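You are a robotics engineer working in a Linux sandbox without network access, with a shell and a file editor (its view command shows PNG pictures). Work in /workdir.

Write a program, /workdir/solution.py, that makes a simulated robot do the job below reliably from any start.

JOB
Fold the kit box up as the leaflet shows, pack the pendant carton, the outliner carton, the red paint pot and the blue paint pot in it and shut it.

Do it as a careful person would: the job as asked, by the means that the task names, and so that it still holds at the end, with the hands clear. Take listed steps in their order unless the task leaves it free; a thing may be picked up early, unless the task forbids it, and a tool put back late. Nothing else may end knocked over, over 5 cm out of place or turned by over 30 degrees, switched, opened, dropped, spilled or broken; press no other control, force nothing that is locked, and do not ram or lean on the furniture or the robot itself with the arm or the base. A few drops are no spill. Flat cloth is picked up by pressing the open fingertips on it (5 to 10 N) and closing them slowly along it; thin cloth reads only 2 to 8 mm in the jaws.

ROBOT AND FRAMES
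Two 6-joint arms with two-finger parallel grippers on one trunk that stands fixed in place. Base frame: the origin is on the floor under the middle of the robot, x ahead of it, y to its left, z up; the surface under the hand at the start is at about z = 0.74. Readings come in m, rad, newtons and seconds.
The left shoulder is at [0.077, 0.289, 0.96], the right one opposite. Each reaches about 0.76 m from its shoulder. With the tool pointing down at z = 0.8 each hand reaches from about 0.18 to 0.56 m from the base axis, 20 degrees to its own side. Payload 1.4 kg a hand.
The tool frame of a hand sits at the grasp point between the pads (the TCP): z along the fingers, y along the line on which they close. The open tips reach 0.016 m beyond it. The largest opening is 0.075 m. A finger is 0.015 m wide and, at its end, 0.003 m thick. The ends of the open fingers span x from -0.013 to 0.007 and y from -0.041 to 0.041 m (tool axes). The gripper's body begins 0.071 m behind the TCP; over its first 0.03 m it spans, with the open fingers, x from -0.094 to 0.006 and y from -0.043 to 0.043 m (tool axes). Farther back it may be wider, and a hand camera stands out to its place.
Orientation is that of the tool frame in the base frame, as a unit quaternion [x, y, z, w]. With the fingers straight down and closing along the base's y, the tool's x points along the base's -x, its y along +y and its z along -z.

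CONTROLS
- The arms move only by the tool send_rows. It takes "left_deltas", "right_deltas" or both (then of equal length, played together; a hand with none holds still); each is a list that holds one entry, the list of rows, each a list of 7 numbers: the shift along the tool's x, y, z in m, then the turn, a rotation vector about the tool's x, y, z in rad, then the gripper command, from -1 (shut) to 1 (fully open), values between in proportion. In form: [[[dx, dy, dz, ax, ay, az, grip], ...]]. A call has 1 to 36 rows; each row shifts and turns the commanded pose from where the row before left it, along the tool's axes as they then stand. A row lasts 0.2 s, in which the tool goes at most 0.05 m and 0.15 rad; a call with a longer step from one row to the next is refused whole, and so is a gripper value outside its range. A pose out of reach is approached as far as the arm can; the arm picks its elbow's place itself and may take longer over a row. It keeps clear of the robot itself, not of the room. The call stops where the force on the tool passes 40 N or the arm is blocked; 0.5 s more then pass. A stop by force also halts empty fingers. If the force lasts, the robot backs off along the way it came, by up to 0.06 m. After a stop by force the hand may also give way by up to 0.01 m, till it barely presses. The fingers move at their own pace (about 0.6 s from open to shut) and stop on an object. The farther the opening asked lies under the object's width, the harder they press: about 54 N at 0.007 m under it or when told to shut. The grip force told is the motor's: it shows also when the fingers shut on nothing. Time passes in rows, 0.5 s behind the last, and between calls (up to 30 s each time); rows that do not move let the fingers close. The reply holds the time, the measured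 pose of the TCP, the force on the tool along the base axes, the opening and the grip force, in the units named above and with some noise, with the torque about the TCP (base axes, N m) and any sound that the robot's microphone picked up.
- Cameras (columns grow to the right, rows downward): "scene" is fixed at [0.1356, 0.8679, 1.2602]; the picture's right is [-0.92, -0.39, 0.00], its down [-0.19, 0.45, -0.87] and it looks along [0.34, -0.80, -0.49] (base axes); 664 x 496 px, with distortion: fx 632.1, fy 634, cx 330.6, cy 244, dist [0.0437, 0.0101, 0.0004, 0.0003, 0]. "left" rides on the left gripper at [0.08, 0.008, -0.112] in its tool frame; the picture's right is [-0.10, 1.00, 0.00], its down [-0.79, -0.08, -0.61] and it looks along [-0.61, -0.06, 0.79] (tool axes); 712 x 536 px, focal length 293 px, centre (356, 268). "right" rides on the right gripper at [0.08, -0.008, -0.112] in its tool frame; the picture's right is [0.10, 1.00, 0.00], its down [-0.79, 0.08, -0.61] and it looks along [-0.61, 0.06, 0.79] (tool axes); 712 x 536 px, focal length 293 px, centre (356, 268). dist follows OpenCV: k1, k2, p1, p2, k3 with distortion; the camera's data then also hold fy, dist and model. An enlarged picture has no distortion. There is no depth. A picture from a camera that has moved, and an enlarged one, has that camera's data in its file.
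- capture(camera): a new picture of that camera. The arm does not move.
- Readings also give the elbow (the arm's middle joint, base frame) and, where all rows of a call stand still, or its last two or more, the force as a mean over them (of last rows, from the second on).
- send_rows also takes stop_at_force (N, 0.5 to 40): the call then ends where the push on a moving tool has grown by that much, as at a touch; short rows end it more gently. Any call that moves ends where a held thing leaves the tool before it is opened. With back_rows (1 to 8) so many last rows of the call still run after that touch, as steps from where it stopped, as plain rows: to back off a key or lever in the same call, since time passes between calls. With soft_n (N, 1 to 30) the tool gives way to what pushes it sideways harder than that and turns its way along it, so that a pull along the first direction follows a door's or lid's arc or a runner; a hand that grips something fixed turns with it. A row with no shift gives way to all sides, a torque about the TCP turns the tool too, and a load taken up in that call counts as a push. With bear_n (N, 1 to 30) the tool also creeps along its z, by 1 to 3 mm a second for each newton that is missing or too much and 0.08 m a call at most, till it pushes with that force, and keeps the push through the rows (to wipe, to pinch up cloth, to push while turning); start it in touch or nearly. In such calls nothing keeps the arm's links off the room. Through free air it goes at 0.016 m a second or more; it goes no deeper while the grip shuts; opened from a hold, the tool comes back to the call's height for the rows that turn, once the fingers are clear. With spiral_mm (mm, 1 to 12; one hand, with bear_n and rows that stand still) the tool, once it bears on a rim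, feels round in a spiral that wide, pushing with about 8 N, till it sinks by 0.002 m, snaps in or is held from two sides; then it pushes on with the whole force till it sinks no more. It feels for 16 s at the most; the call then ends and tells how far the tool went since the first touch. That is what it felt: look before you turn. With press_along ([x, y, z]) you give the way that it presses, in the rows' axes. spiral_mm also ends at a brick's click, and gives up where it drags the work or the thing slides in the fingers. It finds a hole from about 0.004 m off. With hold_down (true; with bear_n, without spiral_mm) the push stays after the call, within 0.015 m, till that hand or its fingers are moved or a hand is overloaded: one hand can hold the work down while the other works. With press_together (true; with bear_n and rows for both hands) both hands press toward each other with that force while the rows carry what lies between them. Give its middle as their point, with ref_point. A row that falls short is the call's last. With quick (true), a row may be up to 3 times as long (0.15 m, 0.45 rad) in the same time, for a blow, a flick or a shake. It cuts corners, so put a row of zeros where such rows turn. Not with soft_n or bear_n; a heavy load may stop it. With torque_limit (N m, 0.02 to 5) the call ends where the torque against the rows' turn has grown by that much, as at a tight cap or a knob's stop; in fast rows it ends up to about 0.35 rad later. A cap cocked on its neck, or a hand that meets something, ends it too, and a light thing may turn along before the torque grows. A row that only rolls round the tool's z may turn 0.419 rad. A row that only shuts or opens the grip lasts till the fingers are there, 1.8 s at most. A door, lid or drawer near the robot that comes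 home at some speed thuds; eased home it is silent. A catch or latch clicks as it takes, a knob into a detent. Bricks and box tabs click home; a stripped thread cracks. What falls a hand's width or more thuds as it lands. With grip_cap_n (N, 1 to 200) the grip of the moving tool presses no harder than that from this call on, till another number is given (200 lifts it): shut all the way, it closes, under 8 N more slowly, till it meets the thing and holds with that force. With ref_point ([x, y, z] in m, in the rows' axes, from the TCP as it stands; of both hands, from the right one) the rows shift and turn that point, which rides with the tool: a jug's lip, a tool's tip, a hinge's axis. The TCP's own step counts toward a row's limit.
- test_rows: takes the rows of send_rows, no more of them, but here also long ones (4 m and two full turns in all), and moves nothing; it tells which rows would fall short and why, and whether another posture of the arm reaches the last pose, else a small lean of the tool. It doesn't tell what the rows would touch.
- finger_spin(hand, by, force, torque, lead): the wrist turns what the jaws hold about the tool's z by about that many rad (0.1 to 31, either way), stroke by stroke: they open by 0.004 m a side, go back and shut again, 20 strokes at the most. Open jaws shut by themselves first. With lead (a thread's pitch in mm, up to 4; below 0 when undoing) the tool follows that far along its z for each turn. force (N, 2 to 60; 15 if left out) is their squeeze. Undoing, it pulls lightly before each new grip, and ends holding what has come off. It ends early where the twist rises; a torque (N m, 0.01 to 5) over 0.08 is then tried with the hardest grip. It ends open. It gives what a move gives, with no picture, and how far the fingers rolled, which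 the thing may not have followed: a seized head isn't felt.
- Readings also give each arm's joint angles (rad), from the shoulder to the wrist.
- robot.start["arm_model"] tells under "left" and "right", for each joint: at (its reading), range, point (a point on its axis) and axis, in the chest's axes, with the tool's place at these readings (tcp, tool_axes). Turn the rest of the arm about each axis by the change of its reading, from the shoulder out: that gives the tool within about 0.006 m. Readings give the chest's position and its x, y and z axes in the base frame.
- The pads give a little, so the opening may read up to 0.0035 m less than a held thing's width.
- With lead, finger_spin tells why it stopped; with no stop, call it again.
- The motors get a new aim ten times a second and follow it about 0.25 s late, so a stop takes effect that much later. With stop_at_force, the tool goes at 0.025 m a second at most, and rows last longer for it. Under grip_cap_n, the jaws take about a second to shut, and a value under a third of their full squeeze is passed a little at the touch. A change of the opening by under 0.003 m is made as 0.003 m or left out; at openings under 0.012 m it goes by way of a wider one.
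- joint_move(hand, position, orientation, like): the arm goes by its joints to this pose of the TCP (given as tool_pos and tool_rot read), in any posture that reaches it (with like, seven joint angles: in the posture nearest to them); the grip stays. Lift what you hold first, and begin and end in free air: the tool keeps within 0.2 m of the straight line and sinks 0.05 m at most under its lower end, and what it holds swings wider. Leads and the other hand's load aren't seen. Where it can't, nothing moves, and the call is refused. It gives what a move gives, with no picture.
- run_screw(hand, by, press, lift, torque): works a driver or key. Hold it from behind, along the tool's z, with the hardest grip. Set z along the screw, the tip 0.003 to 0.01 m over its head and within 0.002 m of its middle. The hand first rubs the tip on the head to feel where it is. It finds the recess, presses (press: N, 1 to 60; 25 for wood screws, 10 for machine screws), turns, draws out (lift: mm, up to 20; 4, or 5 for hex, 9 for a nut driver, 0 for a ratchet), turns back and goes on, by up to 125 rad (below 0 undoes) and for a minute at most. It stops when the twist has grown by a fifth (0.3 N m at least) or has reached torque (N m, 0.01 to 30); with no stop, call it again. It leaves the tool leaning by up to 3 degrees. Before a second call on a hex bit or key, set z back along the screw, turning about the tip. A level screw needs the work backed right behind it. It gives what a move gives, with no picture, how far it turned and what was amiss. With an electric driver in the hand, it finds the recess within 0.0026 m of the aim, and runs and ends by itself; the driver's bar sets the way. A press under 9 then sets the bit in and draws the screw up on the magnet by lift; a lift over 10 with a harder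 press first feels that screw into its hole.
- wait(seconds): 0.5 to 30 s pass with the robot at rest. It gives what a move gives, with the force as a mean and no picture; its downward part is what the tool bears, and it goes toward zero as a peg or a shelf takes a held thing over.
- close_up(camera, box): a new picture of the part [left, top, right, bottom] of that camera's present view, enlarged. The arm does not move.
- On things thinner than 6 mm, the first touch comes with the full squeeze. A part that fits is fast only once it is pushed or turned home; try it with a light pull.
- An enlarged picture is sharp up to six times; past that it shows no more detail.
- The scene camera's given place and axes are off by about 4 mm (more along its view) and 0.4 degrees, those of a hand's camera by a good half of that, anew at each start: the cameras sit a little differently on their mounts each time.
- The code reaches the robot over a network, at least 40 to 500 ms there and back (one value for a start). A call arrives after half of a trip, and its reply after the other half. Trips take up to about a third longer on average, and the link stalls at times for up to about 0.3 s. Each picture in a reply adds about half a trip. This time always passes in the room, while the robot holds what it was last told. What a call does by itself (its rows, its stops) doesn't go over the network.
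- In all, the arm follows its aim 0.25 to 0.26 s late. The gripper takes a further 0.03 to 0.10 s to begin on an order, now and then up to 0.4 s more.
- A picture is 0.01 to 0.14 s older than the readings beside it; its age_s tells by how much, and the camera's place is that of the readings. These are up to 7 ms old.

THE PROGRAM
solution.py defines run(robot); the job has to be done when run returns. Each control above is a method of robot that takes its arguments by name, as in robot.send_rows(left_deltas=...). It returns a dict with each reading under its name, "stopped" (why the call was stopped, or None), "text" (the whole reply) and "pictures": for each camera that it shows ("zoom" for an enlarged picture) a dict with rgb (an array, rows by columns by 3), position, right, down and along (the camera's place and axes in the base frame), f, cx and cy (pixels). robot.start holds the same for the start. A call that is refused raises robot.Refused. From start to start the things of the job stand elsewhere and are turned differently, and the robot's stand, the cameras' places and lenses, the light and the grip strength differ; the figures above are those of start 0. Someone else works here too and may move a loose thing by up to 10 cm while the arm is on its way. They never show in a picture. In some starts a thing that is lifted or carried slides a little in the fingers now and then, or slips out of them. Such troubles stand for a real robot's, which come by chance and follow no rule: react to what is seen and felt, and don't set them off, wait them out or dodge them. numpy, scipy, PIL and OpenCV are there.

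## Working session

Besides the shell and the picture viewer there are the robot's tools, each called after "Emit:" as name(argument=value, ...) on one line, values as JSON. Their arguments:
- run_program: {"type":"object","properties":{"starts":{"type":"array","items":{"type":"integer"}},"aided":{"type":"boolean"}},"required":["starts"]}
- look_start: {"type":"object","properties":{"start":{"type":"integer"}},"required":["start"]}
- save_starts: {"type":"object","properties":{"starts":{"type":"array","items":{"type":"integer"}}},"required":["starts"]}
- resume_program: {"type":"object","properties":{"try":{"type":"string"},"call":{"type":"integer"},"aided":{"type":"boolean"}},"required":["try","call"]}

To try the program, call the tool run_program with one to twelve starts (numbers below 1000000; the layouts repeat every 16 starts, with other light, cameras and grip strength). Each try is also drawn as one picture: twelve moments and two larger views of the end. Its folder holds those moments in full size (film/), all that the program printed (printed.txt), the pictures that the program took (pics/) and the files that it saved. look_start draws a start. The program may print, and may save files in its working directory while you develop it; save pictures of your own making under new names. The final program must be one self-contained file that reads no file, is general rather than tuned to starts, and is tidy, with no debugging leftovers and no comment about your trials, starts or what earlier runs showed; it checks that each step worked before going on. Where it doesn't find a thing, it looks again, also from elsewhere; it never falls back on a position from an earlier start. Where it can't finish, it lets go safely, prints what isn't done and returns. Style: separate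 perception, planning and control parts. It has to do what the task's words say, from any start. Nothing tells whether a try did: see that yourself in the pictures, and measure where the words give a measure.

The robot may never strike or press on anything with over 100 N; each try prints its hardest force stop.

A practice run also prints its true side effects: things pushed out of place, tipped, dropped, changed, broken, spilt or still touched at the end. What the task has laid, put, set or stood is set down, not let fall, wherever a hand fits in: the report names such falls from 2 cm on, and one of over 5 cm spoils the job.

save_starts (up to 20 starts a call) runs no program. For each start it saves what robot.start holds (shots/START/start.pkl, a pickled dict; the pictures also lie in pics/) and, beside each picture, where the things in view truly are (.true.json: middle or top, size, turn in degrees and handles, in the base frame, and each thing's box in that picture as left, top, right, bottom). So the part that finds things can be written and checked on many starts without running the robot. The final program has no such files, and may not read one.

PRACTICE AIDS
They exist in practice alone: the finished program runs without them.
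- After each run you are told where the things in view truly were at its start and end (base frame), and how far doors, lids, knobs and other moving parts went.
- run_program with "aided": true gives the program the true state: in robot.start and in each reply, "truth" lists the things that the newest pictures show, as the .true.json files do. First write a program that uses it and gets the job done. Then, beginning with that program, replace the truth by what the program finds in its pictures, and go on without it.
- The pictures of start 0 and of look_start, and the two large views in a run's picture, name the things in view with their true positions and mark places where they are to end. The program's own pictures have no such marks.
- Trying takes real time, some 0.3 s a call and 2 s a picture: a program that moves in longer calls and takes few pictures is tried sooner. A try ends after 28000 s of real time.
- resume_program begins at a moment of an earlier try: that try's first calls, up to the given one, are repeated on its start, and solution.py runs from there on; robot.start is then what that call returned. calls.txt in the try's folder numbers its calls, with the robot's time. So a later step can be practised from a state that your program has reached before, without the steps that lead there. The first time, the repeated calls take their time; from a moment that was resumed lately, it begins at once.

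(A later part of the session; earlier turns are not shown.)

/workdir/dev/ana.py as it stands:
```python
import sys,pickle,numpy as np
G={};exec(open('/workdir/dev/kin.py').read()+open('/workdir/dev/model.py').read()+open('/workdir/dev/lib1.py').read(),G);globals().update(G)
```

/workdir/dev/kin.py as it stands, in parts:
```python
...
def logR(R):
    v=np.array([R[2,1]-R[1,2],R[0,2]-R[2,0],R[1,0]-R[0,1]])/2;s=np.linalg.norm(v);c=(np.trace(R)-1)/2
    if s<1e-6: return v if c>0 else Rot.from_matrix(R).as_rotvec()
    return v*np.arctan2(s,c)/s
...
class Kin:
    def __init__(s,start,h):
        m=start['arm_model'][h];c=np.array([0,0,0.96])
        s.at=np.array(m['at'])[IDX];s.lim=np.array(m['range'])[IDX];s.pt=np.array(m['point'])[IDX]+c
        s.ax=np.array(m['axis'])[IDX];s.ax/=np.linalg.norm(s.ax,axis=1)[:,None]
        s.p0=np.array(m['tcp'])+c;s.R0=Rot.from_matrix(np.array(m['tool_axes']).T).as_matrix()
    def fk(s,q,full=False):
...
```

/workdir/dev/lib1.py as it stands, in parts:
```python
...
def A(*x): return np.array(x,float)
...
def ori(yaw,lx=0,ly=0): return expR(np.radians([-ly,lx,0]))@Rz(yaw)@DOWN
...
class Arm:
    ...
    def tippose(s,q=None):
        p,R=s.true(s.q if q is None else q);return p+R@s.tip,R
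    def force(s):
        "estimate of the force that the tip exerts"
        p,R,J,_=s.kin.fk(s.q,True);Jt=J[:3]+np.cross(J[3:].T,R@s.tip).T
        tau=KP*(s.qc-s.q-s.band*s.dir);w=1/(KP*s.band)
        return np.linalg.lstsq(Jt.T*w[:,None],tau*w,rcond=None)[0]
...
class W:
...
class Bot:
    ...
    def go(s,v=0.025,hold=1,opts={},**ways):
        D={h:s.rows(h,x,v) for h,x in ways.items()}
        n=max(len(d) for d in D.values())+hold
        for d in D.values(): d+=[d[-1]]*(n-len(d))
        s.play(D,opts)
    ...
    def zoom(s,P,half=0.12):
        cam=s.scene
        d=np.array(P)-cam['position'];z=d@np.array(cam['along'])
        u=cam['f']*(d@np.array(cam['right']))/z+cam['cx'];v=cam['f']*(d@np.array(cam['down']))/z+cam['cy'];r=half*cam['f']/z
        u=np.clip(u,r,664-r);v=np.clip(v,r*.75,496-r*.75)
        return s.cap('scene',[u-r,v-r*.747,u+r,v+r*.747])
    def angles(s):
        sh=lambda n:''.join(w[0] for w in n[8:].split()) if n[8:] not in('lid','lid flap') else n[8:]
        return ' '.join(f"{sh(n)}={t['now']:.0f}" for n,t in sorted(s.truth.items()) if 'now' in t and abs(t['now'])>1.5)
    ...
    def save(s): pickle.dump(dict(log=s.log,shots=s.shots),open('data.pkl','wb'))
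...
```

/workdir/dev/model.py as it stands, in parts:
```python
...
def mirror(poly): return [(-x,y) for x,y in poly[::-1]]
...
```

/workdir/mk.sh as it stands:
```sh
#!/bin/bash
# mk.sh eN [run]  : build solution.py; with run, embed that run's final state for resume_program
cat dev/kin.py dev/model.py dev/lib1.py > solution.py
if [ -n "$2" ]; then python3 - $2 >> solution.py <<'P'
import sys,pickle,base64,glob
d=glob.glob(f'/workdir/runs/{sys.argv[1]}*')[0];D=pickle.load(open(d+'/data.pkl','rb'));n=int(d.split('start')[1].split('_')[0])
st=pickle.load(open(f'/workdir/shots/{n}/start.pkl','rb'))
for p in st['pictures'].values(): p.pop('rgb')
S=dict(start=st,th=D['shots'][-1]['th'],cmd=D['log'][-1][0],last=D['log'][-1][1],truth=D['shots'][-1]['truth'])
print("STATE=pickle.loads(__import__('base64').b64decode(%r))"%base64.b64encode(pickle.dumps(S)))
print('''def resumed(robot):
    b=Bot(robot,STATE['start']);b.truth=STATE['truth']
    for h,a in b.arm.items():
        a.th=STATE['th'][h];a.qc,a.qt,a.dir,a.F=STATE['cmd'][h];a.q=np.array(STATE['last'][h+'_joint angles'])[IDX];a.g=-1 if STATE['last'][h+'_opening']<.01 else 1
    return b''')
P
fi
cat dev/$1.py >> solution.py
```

View /tmp/m.png

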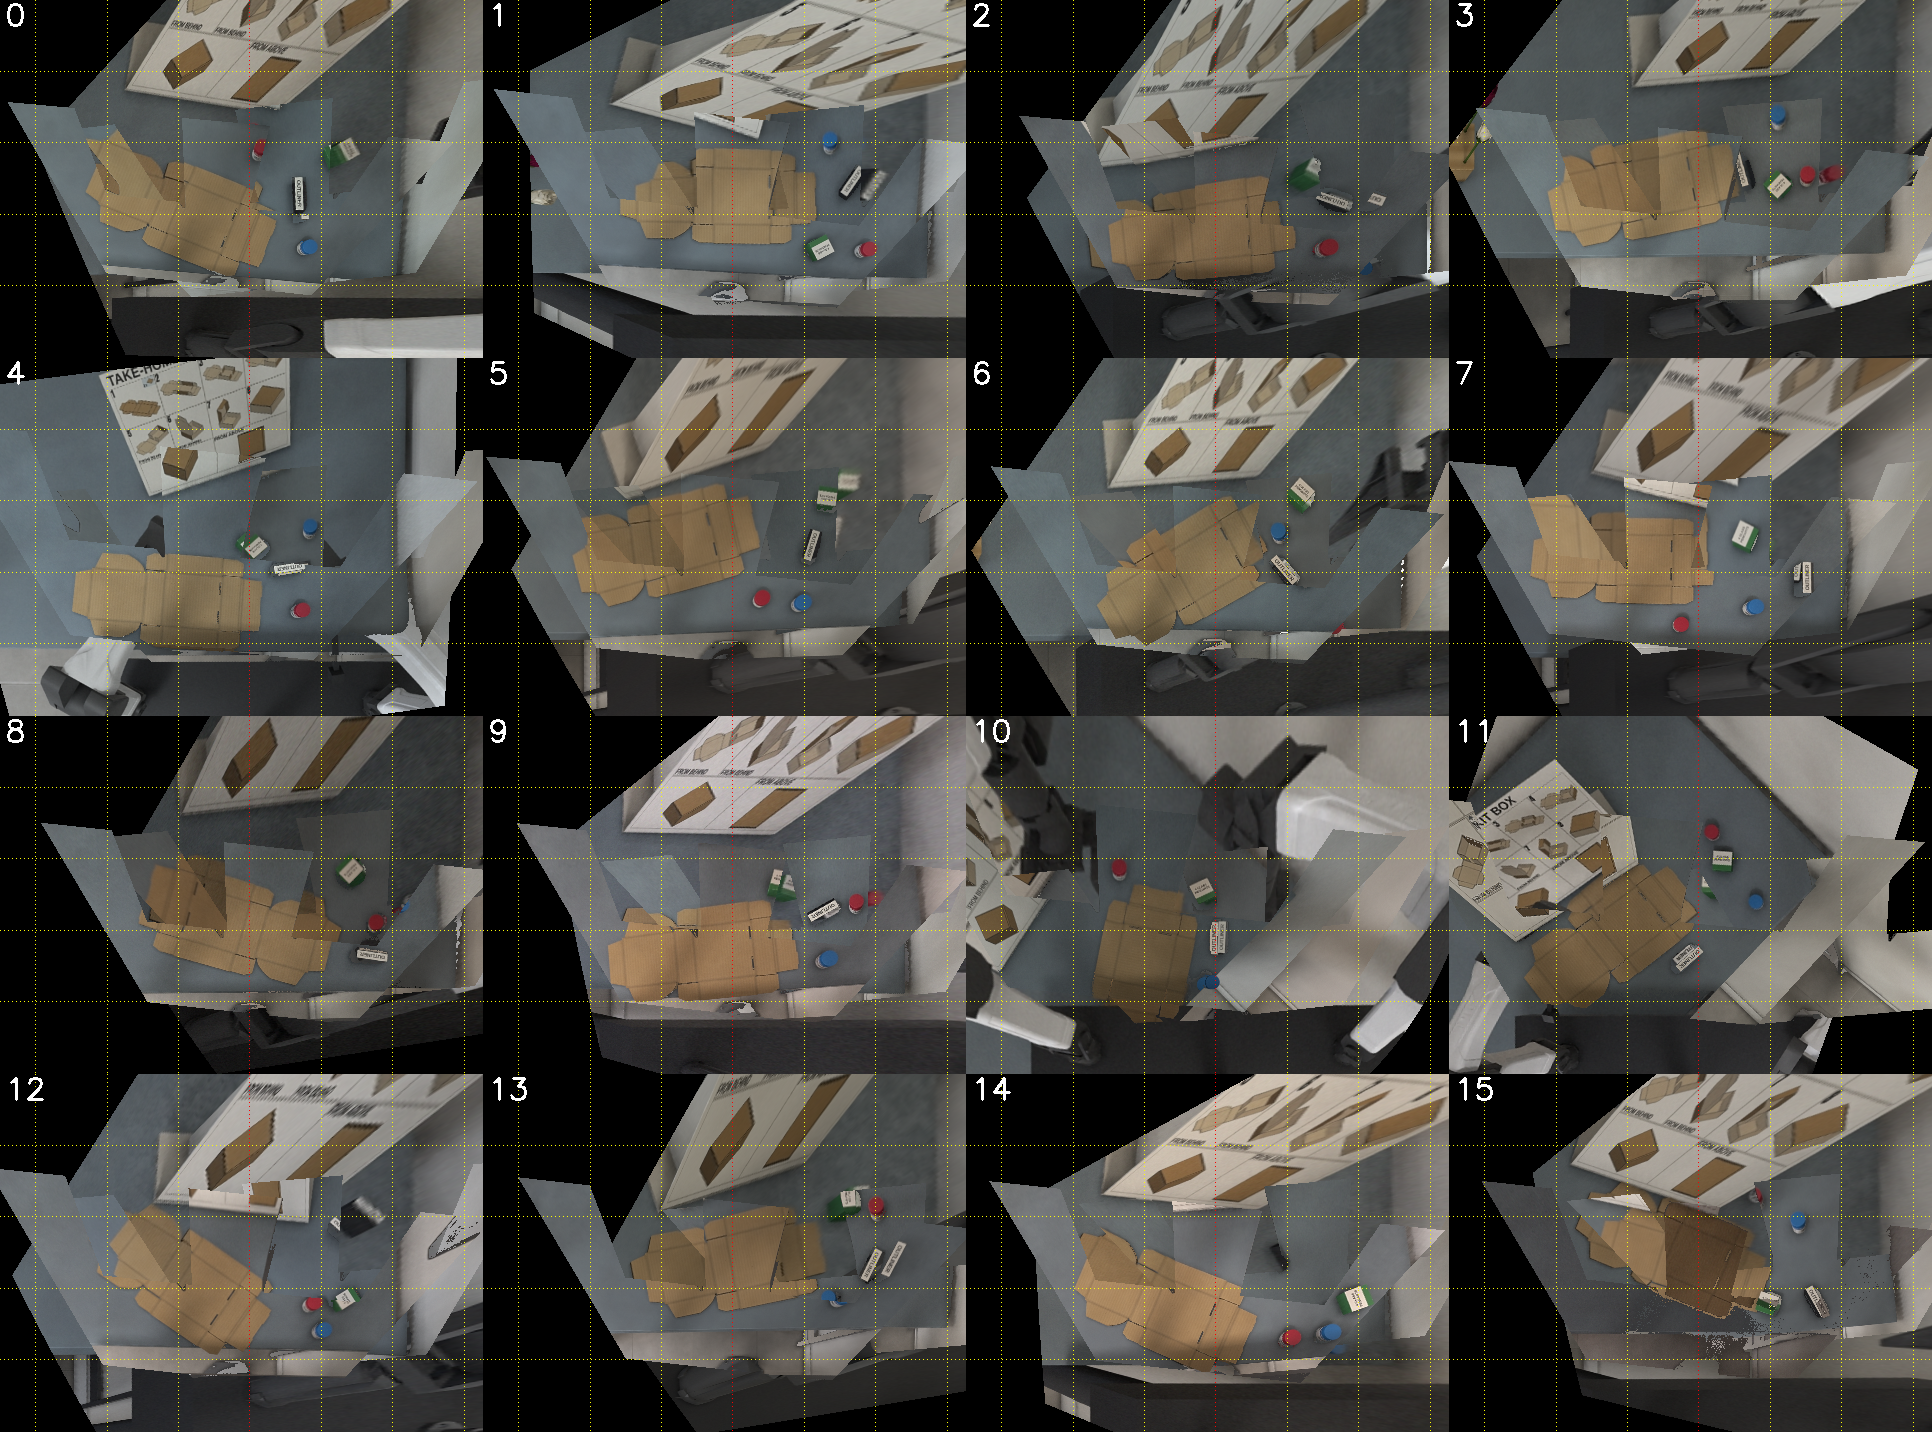

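```bash
cd /workdir; cat > dev/e8.py <<'E'
def run(robot):
    b=Bot(robot)
    cam=b.scene;d=np.array(cam['position'])-A(.36,.2,.9);yaw=np.degrees(np.arctan2(d[1],d[0]))-90
    b.go(left=[W(A(.36,.2,.86),ori(yaw,0,25),-1)],right=[W(A(.3,-.1,.85),ori(0),-1)],hold=3)
    p,R=b.arm['left'].tippose();b.zoom(p-R[:,2]*.05-R[:,0]*.03,.08);b.zoom(p-R[:,2]*.13-R[:,0]*.03,.2)
    b.go(left=[W(A(.36,.2,.86),ori(yaw-90,0,25),1)],hold=3)
    p,R=b.arm['left'].tippose();b.zoom(p-R[:,2]*.05,.09);b.zoom(p-R[:,2]*.13,.2)
    b.go(left=[W(A(.3,.3,.9),ori(0),1)])
    a=b.arm['right']
    for y,z,R1 in((-.05,.78,ori(0)),(-.05,.72,ori(0)),(-.05,.66,ori(0)),(-.05,.85,ori(0)),(-.15,.76,ori(0)),(-.05,.78,ori(90)),(-.05,.78,ori(45)),(-.05,.78,ori(130))):
        p,R=a.kin.fk(a.qc);p1=A(.33,y,z)
        rows=[[*map(float,R.T@(p1-p)),*map(float,logR(R.T@R1)),-1.]]+[[*map(float,R1.T@A(-.006,0,0)),0,0,0,-1.]]*33
        r=robot.test_rows(right_deltas=[rows]);print(y,z,r['text'][:330])
    b.save()
E
./mk.sh e8
```

```text
(no output)
```

Emit:
run_program(starts=[9], aided=true)

```text
start 9: the program ran to its end; ended at 12 s after 15 calls; force stops 0; side effects: none; picture: runs/018_start9/film.png
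truly, at the start (base frame, m): kit box middle [0.352, 0.036, 0.741], turned 2.0 degrees; pendant carton middle [0.513, -0.124, 0.75], turned -108.0 degrees; kit box inside top [0.352, 0.038, 0.743], turned 2.0 degrees; outliner carton middle [0.46, -0.248, 0.75], turned 120.0 degrees; red paint pot middle [0.482, -0.34, 0.752], turned 46.0 degrees; blue paint pot middle [0.301, -0.224, 0.752], turned -71.0 degrees; kit box left side middle [0.249, 0.033, 0.741], turned to -0.0 degrees (shut 90.0, open 0.0); kit box left front ear middle [0.252, -0.075, 0.741], turned to -0.0 degrees (shut 90.0, open 0.0); kit box front wall middle [0.355, -0.072, 0.741], turned to -0.0 degrees (shut 90.0, open 0.0); kit box left back ear middle [0.246, 0.14, 0.741], turned to 0.0 degrees (shut 90.0, open 0.0); kit box back wall middle [0.348, 0.144, 0.741], turned to -0.0 degrees (shut 90.0, open 0.0); kit box wall top middle [0.356, -0.102, 0.741], turned to -0.0 degrees (shut 90.0, open 0.0); kit box inner wall middle [0.357, -0.132, 0.741], turned to -0.0 degrees (shut 90.0, open 0.0); kit box right side middle [0.455, 0.039, 0.741], turned to -0.0 degrees (shut 90.0, open 0.0); kit box right front ear middle [0.458, -0.068, 0.741], turned to -0.0 degrees (shut 90.0, open 0.0); kit box right back ear middle [0.451, 0.147, 0.741], turned to 0.0 degrees (shut 90.0, open 0.0)
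truly, at the end (base frame, m): kit box middle [0.352, 0.036, 0.741], turned 2.0 degrees; pendant carton middle [0.513, -0.124, 0.75], turned -108.0 degrees; kit box inside top [0.352, 0.038, 0.743], turned 2.0 degrees; outliner carton middle [0.46, -0.248, 0.75], turned 120.0 degrees; red paint pot middle [0.482, -0.34, 0.752], turned 46.0 degrees; blue paint pot middle [0.301, -0.224, 0.752], turned -71.0 degrees; kit box left front ear middle [0.252, -0.075, 0.741], turned to -0.0 degrees (shut 90.0, open 0.0); kit box wall top middle [0.356, -0.102, 0.741], turned to -0.0 degrees (shut 90.0, open 0.0); kit box front wall middle [0.355, -0.072, 0.741], turned to -0.0 degrees (shut 90.0, open 0.0); kit box inner wall middle [0.357, -0.132, 0.741], turned to -0.0 degrees (shut 90.0, open 0.0); kit box lid flap middle [0.342, 0.345, 0.741], turned to 0.0 degrees (shut 90.0, open 0.0); kit box left lid wing middle [0.253, 0.248, 0.741], turned to 0.0 degrees (shut 90.0, open 0.0); kit box lid middle [0.345, 0.247, 0.741], turned to 0.0 degrees (shut 90.0, open 0.0); kit box left side middle [0.249, 0.033, 0.741], turned to -0.0 degrees (shut 90.0, open 0.0); kit box right front ear middle [0.458, -0.068, 0.741], turned to -0.0 degrees (shut 90.0, open 0.0); kit box right lid wing middle [0.437, 0.253, 0.741], turned to 0.0 degrees (shut 90.0, open 0.0)
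truly, parts that move: kit box left side turns from 90 (shut) to 0 (open) degrees: -0 at the start, -0 to -0 on the way, -0 at the end; kit box left front ear turns from 90 (shut) to 0 (open) degrees: -0 at the start, -0 to -0 on the way, -0 at the end; kit box front wall turns from 90 (shut) to 0 (open) degrees: -0 at the start, -0 to -0 on the way, -0 at the end; kit box left back ear turns from 90 (shut) to 0 (open) degrees: 0 at the start, 0 to 0 on the way, 0 at the end; kit box back wall turns from 90 (shut) to 0 (open) degrees: -0 at the start, -0 to -0 on the way, -0 at the end; kit box wall top turns from 90 (shut) to 0 (open) degrees: -0 at the start, -0 to -0 on the way, -0 at the end; kit box inner wall turns from 90 (shut) to 0 (open) degrees: -0 at the start, -0 to -0 on the way, -0 at the end; kit box right side turns from 90 (shut) to 0 (open) degrees: -0 at the start, -0 to -0 on the way, -0 at the end
-0.05 0.78 right hand would fall short: row 28, 29, 30, 31, 32, 33, 34 (row 28: the arm would meet the robot's body; short by 0.004 m and 0.0 rad; no clear posture reaches the last pose from here)
-0.05 0.72 right hand would fall short: row 13, 14, 15, 16, 17, 18, 19, 20, 21, 22, 23, 24, 25, 26, 27, 28, 29, 30, 31, 32, 33, 34 (row 13: the arm would meet the robot's body; short by 0.008 m and 0.0 rad; no clear posture reaches the last pose from here)
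-0.05 0.66 right hand would fall short: row 15, 16, 17, 18, 19, 20, 21, 22, 23, 24, 25, 26, 27, 28, 29, 30, 31, 32, 33, 34 (row 15: the arm would meet the robot's body; short by 0.007 m and 0.0 rad; no clear posture reaches the last pose from here)
-0.05 0.85 right hand would fall short: row 28, 29, 30, 31, 32, 33, 34 (row 28: the arm would meet the robot's body; short by 0.004 m and 0.0 rad; no clear posture reaches the last pose from here)
-0.15 0.76 right hand would fall short: row 28, 29, 30, 31, 32, 33, 34 (row 28: the arm would meet the robot's body; short by 0.003 m and 0.0 rad; no clear posture reaches the last pose from here)
-0.05 0.78 right hand would fall short: row 22, 23, 24, 25, 26, 27, 28, 29, 30, 31, 32, 33, 34 (row 22: the arm would meet the robot's body; short by 0.004 m and 0.0 rad; no clear posture reaches the last pose from here)
-0.05 0.78 right hand would fall short: row 25, 26, 27, 28, 29, 30, 31, 32, 33, 34 (row 25: the arm would meet the robot's body; short by 0.006 m and 0.0 rad; no clear posture reaches the last pose from here)
-0.05 0.78 right hand would fall short: row 15, 16, 17, 18, 19, 20, 21, 22, 23, 24, 25, 26, 27, 28, 29, 30, 31, 32, 33, 34 (row 15: the arm would meet the robot's body; short by 0.008 m and 0.0 rad; no clear posture reaches the last pose from here)
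```

```bash
cd /workdir; python3 - <<'E'
exec(open('/workdir/dev/ana.py').read())
D=pickle.load(open('/workdir/runs/018_start9/data.pkl','rb'));st=pickle.load(open('/workdir/shots/9/start.pkl','rb'))
a=Arm(st,'left');out=[]
for i,s in enumerate(D['shots']):
    pic=s['pic'];p,R=a.kin.fk(s['q']['left']);im=(255*(pic['rgb']/255.)**0.55).astype(np.uint8)
    res=0.25 if i%2==0 else 0.6
    u,v=np.meshgrid(np.arange(-300,300)*res,np.arange(-480,120)*res)
    if i<2: u=u-(40 if i==0 else 20);X=p+(u[...,None]*R[:,0]+v[...,None]*R[:,2])/1000
    else: X=p+(u[...,None]*R[:,1]+v[...,None]*R[:,2])/1000
    d=X-pic['position'];z=d@np.array(pic['along']);U=pic['f']*(d@np.array(pic['right']))/z+pic['cx'];V=pic['f']*(d@np.array(pic['down']))/z+pic['cy']
    o=cv2.remap(im,U.astype('f'),V.astype('f'),1);st_=20 if i%2==0 else 50
    for g in range(-300,300,st_):
        c=np.argmin(abs(u[0]-g));r=np.argmin(abs(v[:,0]-g))
        if 0<c<599: o[::4,c]=(255,255,0);cv2.putText(o,str(g),(c,12),0,.4,(255,0,0))
        if 0<r<599: o[r,::4]=(255,255,0);cv2.putText(o,str(g),(0,r),0,.4,(255,0,0))
    out.append(o)
cv2.imwrite('/tmp/m.png',np.vstack([np.hstack(out[:2]),np.hstack(out[2:])])[...,::-1])
E
```

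```text
(no output)
```

View /tmp/m.png

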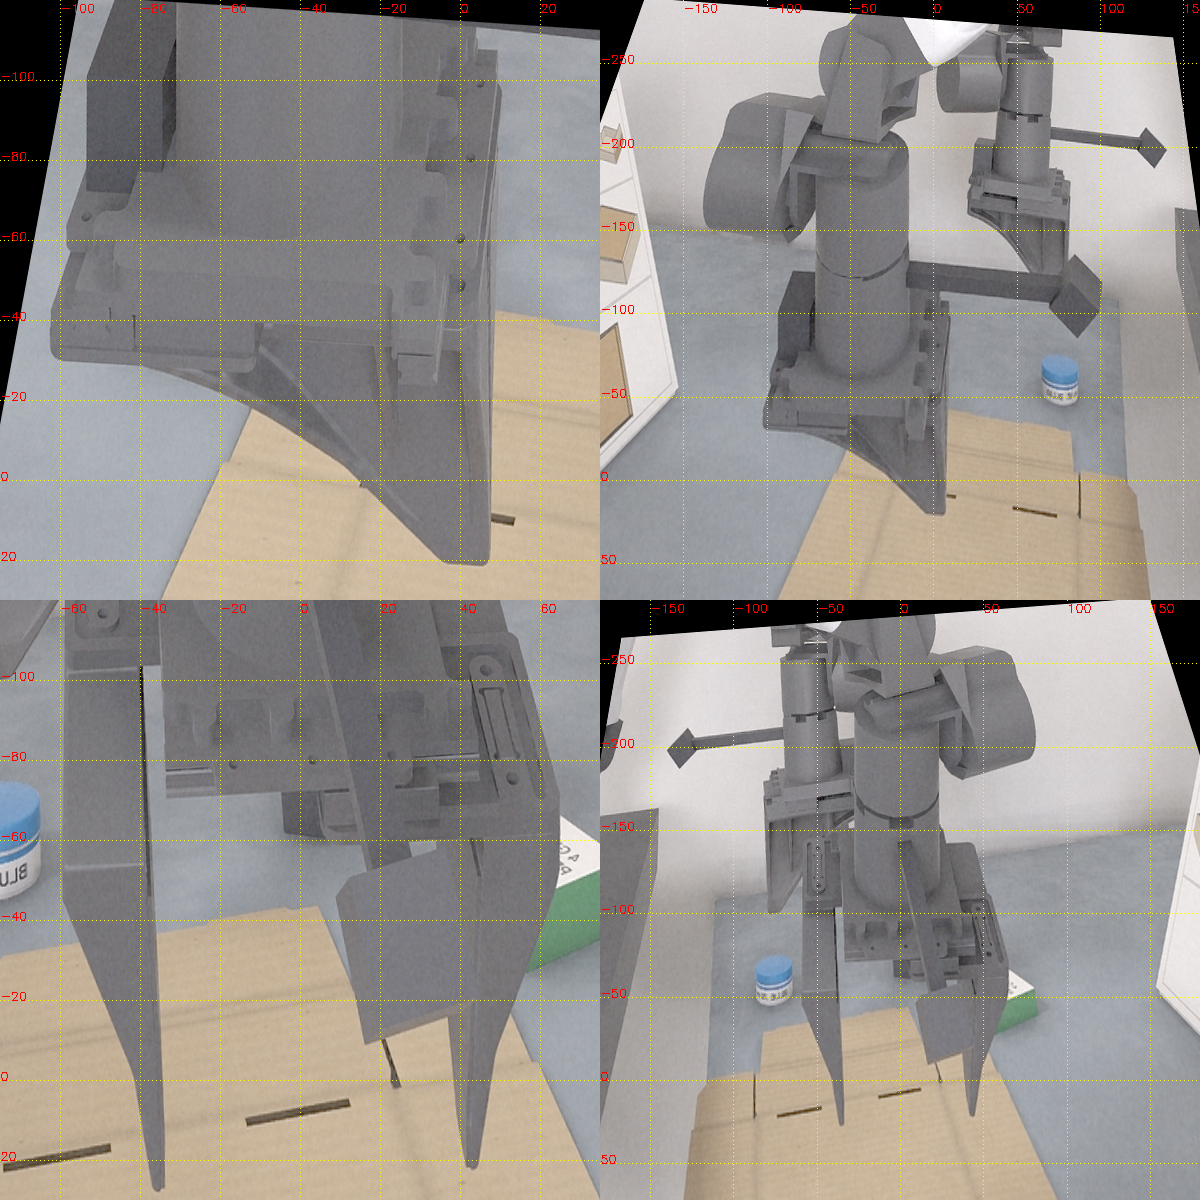

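```bash
cd /workdir
mkdir -p src; cat > src/a_geometry.py <<'E'
"""Fold a mailer box from its flat blank, pack four things in it and shut it.

Lengths are in millimetres, forces in newtons, joint angles in radians, all other angles in degrees.
The parts: geometry, models (box, arm), perception, planning, control, and the job itself.
"""
import itertools
from dataclasses import dataclass, field, replace

import cv2
import numpy as np
from scipy.spatial.transform import Rotation

# ======================================================================================
# Geometry
# ======================================================================================

X, Y, Z = np.eye(3)
DOWN = np.diag([-1.0, 1.0, -1.0])  # fingers down, closing along y


class Trouble(Exception):
    """A step of the job could not be done."""


def vec(*values):
    return np.array(values, float)


def unit(v):
    return v / np.linalg.norm(v, axis=-1, keepdims=True)


def sind(degrees):
    return np.sin(np.radians(degrees))


def cosd(degrees):
    return np.cos(np.radians(degrees))


def exp_rot(v):
    """Rotation matrices of rotation vectors, for any leading shape."""
    v = np.asarray(v, float)
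    return Rotation.from_rotvec(v.reshape(-1, 3)).as_matrix().reshape(v.shape + (3,))


def log_rot(R):
    return Rotation.from_matrix(R.reshape(-1, 3, 3)).as_rotvec().reshape(R.shape[:-1])


def turn(axis, degrees):
    return exp_rot(np.radians(np.asarray(degrees, float))[..., None] * axis)


def apply(R, v):
    return np.einsum("...ij,...j->...i", R, v)


def transposed(R):
    return np.swapaxes(R, -1, -2)


def tool_turn(yaw, lean_x=0.0, lean_y=0.0):
    """The tool pointing down, turned by yaw, its upper end leaning toward +x and +y."""
    return exp_rot(np.radians([-lean_y, lean_x, 0.0])) @ turn(Z, yaw) @ DOWN


def inside_polygon(polygon, points):
    a = np.asarray(polygon, float)
    b = np.roll(a, -1, 0)
    x, y = points[:, :1], points[:, 1:2]
    with np.errstate(divide="ignore", invalid="ignore"):
        crossing = (b[:, 0] - a[:, 0]) * (y - a[:, 1]) / (b[:, 1] - a[:, 1]) + a[:, 0]
    return (((a[:, 1] > y) != (b[:, 1] > y)) & (x < crossing)).sum(1) % 2 == 1


def block_distance(points, low, high):
    """Signed distance of points from an axis-aligned block."""
    out = np.maximum(low - points, points - high)
    return np.linalg.norm(np.maximum(out, 0), axis=-1) + np.minimum(out.max(-1), 0)


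E
cat > src/b_models.py <<'E'
# ======================================================================================
# Model of the box
# ======================================================================================
# Box frame: origin on the table under the middle of the base, y toward the lid, z up.

CARD = 3.0  # thickness


@dataclass
class Panel:
    parent: str
    pivot: tuple  # a point of its crease, in the flat blank
    axis: tuple  # direction of its crease
    outline: list


def mirrored(outline):
    return [(-x, y) for x, y in outline[::-1]]


def make_panels():
    def whole(half):
        return half + mirrored(half)

    panels = {
        "base": Panel("", (0, 0), (1, 0), whole([(76.5, -81.5), (76.5, 81.5)])),
        "front": Panel("base", (0, -81.5), (-1, 0), whole([(77.5, -134.5), (77.5, -81.5)])),
        "top": Panel("front", (0, -134.5), (-1, 0), whole([(73.5, -141.3), (73.5, -134.5)])),
        "inner": Panel("top", (0, -141.3), (-1, 0),
                       whole([(24, -191), (25.5, -194), (58, -194), (59.5, -191), (70.5, -191), (73.5, -141.3)])),
        "back": Panel("base", (0, 81.5), (1, 0), whole([(76.5, 81.5), (76.5, 134.5)])),
        "lid": Panel("back", (0, 134.5), (1, 0), whole([(72.3, 134.5), (72.3, 288)])),
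        "flap": Panel("lid", (0, 288), (1, 0), whole([(67, 288), (56, 331)])),
    }
    side = [(76.5, -78.2), (129.5, -78.2), (129.5, 78.2), (76.5, 78.2)]
    ear = [(79.7, 78.2), (127.7, 78.2), (127.7, 119), (118, 137), (79.7, 137)]
    wing = [(72, 138.5), (81, 140), (90, 146), (99, 156), (108, 170), (117, 189), (117, 262), (72, 279)]
    for sign, mark, placed in ((1, "+", list), (-1, "-", mirrored)):
        panels["side" + mark] = Panel("base", (76.5 * sign, 0), (0, -sign), placed(side))
        panels["back ear" + mark] = Panel("side" + mark, (0, 78.2), (1, 0), placed(ear))
        panels["front ear" + mark] = Panel("side" + mark, (0, -78.2), (-1, 0),
                                           placed([(x, -y) for x, y in ear[::-1]]))
        panels["wing" + mark] = Panel("lid", (72 * sign, 0), (0, -sign), placed(wing))
    return panels


PANELS = make_panels()


def family(name):
    """A panel and all that hang on it."""
    return [name] + [n for child, panel in PANELS.items() if panel.parent == name for n in family(child)]


def rest_angle(folded_to):
    """The angle that a crease springs back to."""
    return max(0.58 * folded_to - 6.0, 0.0)


@dataclass
class Box:
    R: np.ndarray
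    origin: np.ndarray
    angles: dict = field(default_factory=lambda: dict.fromkeys(PANELS, 0.0))

    def at(self, x, y, z):
        return self.origin + self.R @ vec(x, y, z)

    def local(self, points):
        return (points - self.origin) @ self.R

    def folded(self, angles):
        return replace(self, angles={**self.angles, **angles})

    def frames(self):
        """For each panel, the map (R, t) from the flat blank's mid-plane to the room."""
        frames = {"base": (self.R, self.at(0, 0, CARD / 2))}
        for name, panel in PANELS.items():
            if panel.parent:
                R, t = frames[panel.parent]
                fold, pivot = turn(vec(*panel.axis, 0), self.angles[name]), vec(*panel.pivot, 0)
                frames[name] = (R @ fold, R @ (pivot - fold @ pivot) + t)
        return frames

    def point(self, name, x, y, z=0.0):
        """Where a point of the flat blank is now."""
        R, t = self.frames()[name]
        return R @ vec(x, y, z) + t

    def crease(self, name):
        """A point of a panel's crease, its direction, the way out of the parent, the parent's normal."""
        panel = PANELS[name]
        R, t = self.frames()[panel.parent]
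        axis, normal = R @ vec(*panel.axis, 0), R[:, 2]
        return R @ vec(*panel.pivot, 0) + t, axis, np.cross(normal, axis), normal

    def distance(self, points, ignore=()):
        """Distance of points from the panels that are off the table."""
        nearest = np.full(points.shape[:-1], 999.0)
        for name, (R, t) in self.frames().items():
            outline = np.array(PANELS[name].outline, float)
            if name not in ignore and self.local(outline @ R[:, :2].T + t)[:, 2].max() > 2 * CARD:
                low, high = vec(*outline.min(0), -CARD / 2), vec(*outline.max(0), CARD / 2)
                nearest = np.minimum(nearest, block_distance((points - t) @ R, low, high))
        return nearest


# ======================================================================================
# Model of an arm
# ======================================================================================

HANDS = ("left", "right")
MOVING_JOINTS = [0, 1, 3, 4, 5, 6]  # the third of the seven readings never changes
STIFFNESS = vec(80, 80, 80, 10, 10, 10) * 1e3  # N mm / rad
DEAD_BAND = vec(0.006, 0.017, 0.016, 0.011, 0.012, 0.012)  # lag that the joints' friction causes
WRIST_GIVE = vec(0, 0, 0, 12, 12, 0) * 1e-6  # rad / N mm that the motors do not read
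MAX_OPENING = 75.0
TIP = vec(0, 0, 15.5)  # end of the shut fingers in the tool frame


def fingertip(side, opening, edge=0.0):
    """End of the pad of one finger (side +1 or -1) in the tool frame."""
    return TIP + vec(edge, side * opening / 2, 0)


def hand_spheres(opening):
    """Spheres (x, y, z, radius) in the tool frame that stand for the hand, the fingers' ends first."""
    spheres = []
    for height, thickness, back, count in ((1, 3, -6, 2), (12, 4.5, -17, 3), (25, 6, -30, 4), (42, 12, -50, 5),
                                           (58, 19, -70, 5), (70, 23, -85, 5)):
        radius = thickness / 2
        for x, side in itertools.product(np.linspace(6 - radius, back, count), (1, -1)):
            spheres.append((x, side * (opening / 2 + radius), TIP[2] - height, radius))
    spheres += [(x, y, -84, 20) for x in (-78, -44, -10) for y in (-26, 0, 26)]
    spheres += [(x, side * (opening / 2 + 10), -86, 16) for x in (-80, -8) for side in (1, -1)]
    spheres += [(-44, 0, z, 34) for z in (-115, -145, -178)] + [(-82, 0, -108, 20)]
    spheres += [(x, 0, -120, 12) for x in (10, 32, 54)] + [(86, 0, -114, 25)]
    return np.array(spheres)


FINGER_ENDS = 10  # so many of the first spheres may touch the work


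class Arm:
    """Kinematics in closed form, with this arm's own errors as far as they have been measured."""

    MOUNT, SHOULDER, UPPER, FOREARM, WRIST = vec(60, -300, 960), 20.0, 264.0, vec(-60, 245), 74.0
    TOOL = vec(44, 0, 166.3)
    ZERO_TURN = np.array([[1.0, 0, 0], [0, 0, 1], [0, -1, 0]])
    # joint offsets, tool offset, turn of the camera on its mount
    ERROR_SPREAD = np.r_[np.radians([1, 1, 1, 2.5, 2.5, 2.5]), 2, 2, 2, 0.005, 0.005, 0.005]

    def __init__(self, name, start):
        self.name = name
        self.mirror = vec(1, -1 if name == "left" else 1, 1)
        model = start["arm_model"][name]
        self.limits = np.array(model["range"])[MOVING_JOINTS].T
        self.limits[0, 2] = 0.45  # keeps the elbow bent
        self.start_joints = np.array(model["at"])[MOVING_JOINTS]
        self.errors = np.zeros(len(self.ERROR_SPREAD))
        p, R = self.pose(self.start_joints)
        picture = start["pictures"][name]
        self.lens = R.T @ (np.array(picture["position"]) * 1e3 - p)
        self.lens_turn = R.T @ camera_axes(picture)

    def chain(self, q):
        """Axes of the joints, a point on each, and the tool's pose, as the motors read them."""
        q = np.asarray(q, float)
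        R = exp_rot(q[..., :1] * Z)
        at = self.MOUNT + 0 * q[..., :3]
        axes, points = [R[..., 2]], [at]
        links = (self.SHOULDER * X, self.UPPER * Z, self.FOREARM[0] * X + self.FOREARM[1] * Z, self.WRIST * Z, 0 * X)
        for joint, (axis, link) in enumerate(zip((Y, Y, Y, X, Y), links), 1):
            at = at + R @ link
            axes.append(R @ axis)
            points.append(at)
            R = R @ exp_rot(q[..., joint, None] * axis)
        R = R @ self.ZERO_TURN
        m = self.mirror
        return (np.stack(axes, -2) * m * m[1], np.stack(points, -2) * m, (at + R @ self.TOOL) * m,
                R * np.outer(m, m))

    def pose(self, q):
        return self.chain(q)[2:]

    def joints(self, p, R):
        """Joint readings for a pose of the tool; nan where it is too far."""
        R = R * np.outer(self.mirror, self.mirror)
        wrist = p * self.mirror - R @ self.TOOL - self.MOUNT
        q1 = np.arctan2(wrist[..., 1], wrist[..., 0])
        Q = exp_rot(-q1[..., None] * Z) @ R @ self.ZERO_TURN.T
        q5 = np.arccos(np.clip(Q[..., 1, 1], -1, 1))
        q6 = np.arctan2(Q[..., 1, 0], -Q[..., 1, 2])
        pitch = np.arctan2(Q[..., 0, 1], Q[..., 2, 1]) % (2 * np.pi)
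        out = np.hypot(wrist[..., 0], wrist[..., 1]) - self.SHOULDER - self.WRIST * np.sin(pitch)
        up = wrist[..., 2] - self.WRIST * np.cos(pitch)
        forearm = np.linalg.norm(self.FOREARM)
        with np.errstate(invalid="ignore"):
            bend = np.arccos((out ** 2 + up ** 2 - self.UPPER ** 2 - forearm ** 2) / (2 * self.UPPER * forearm))
        q2 = np.arctan2(out, up) - np.arctan2(forearm * np.sin(bend), self.UPPER + forearm * np.cos(bend))
        q3 = bend - np.arctan2(*self.FOREARM)
        return np.stack([q1, q2, q3, pitch - q2 - q3, q5, q6], -1)

    def torques(self, q, force, point):
        """Joint torques with which a point of the tool exerts a force."""
        axes, points, p, R = self.chain(q)
        arms = (p + apply(R, point))[..., None, :] - points
        return (axes * np.cross(arms, np.asarray(force)[..., None, :])).sum(-1)

    def misreading(self, q, errors):
        return errors[:6] + WRIST_GIVE * self.torques(q, -9.0 * Z, vec(-44, 0, -100))

    def true_pose(self, q, errors=None):
        errors = self.errors if errors is None else errors
        p, R = self.pose(q + self.misreading(q, errors))
        return p + R @ errors[6:9], R

    def true_joints(self, p, R):
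        """Joint readings at which the tool truly has this pose."""
        true = self.joints(p - R @ self.errors[6:9], R)
        known = np.nan_to_num(true)
        return true - self.misreading(known - self.errors[:6], self.errors)

    def camera_pose(self, q, errors=None):
        errors = self.errors if errors is None else errors
        p, R = self.true_pose(q, errors)
        return p + R @ self.lens, R @ exp_rot(errors[9:12]) @ self.lens_turn

    def margin(self, q):
        """Distance from the nearest joint limit; negative beyond it."""
        return np.nan_to_num(np.minimum(q - self.limits[0], self.limits[1] - q), nan=-9.0).min(-1)

    def spheres(self, q, opening):
        """Middles and radii of the spheres that stand for hand and arm."""
        axes, points, p, R = self.chain(np.nan_to_num(q) + self.errors[:6])
        hand = hand_spheres(opening)
        middles = [p[..., None, :] + hand[:, :3] @ transposed(R)]
        elbow, wrist = points[..., 2:3, :], points[..., 3:4, :]
        middles.append(points[..., 4:5, :] - 62 * self.mirror[1] * axes[..., 4:5, :])
        middles.append(wrist + (elbow - wrist) * np.linspace(0, 1, 5)[:, None])
        return np.concatenate(middles, -2), np.r_[hand[:, 3], 42, 42, 40, 40, 40, 44]


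def camera_axes(picture):
    return Rotation.from_matrix(np.array([picture["right"], picture["down"], picture["along"]]).T).as_matrix()


E
python3 - <<'E'
import pickle,time,sys
exec(open('/workdir/src/a_geometry.py').read()+open('/workdir/src/b_models.py').read())
sys.path.insert(0,'/workdir/dev');import kin
st=pickle.load(open('/workdir/shots/9/start.pkl','rb'));np.set_printoptions(precision=3,suppress=True)
for h in HANDS:
    a=Arm(h,st);k=kin.Kin(st,h);q=a.start_joints+np.random.uniform(-.5,.5,(5,6))
    p,R=a.pose(q);p0,R0,J,_=k.fk(q[0],True)
    print(p[0]-p0*1e3,np.abs(R[0]-R0).max(),np.abs(a.joints(p,R)-q).max(),a.torques(q[0],vec(1,2,3),0*X)-J[:3].T@vec(1,2,3)*1e3,a.lens)
    a.errors=a.ERROR_SPREAD*np.random.randn(12);p,R=a.true_pose(q);print(np.abs(a.true_joints(p,R)-q).max())
    c,r=a.spheres(a.start_joints,0);p,R=a.pose(a.start_joints);print(c.shape,(c[-6:-4]-p)@R)
q=np.random.rand(4000,6);t=time.time();a.spheres(q,20);print(time.time()-t);t=time.time();a.true_joints(*a.pose(q));print(time.time()-t)
E
```

```text
[-0.055 -0.024 -0.02 ] 9.472277685274033e-05 6.661338147750939e-16 [ 0.086  0.205  0.147  0.133 -0.242 -0.108] [  78.002    7.449 -112.58 ]
7.713754411620144e-05
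(75, 3) [[ -80.523  -58.337 -164.227]
 [ -38.639   -9.842 -236.434]]
[0.016 0.011 0.002] 5.559942157901121e-05 8.881784197001252e-16 [ 0.022 -0.045 -0.231  0.052 -0.019 -0.036] [  78.916   -8.227 -112.245]
0.00010000782100694217
(75, 3) [[-102.334    2.493 -168.261]
 [ -41.839    2.64  -243.495]]
0.018728017807006836
0.010349035263061523
```

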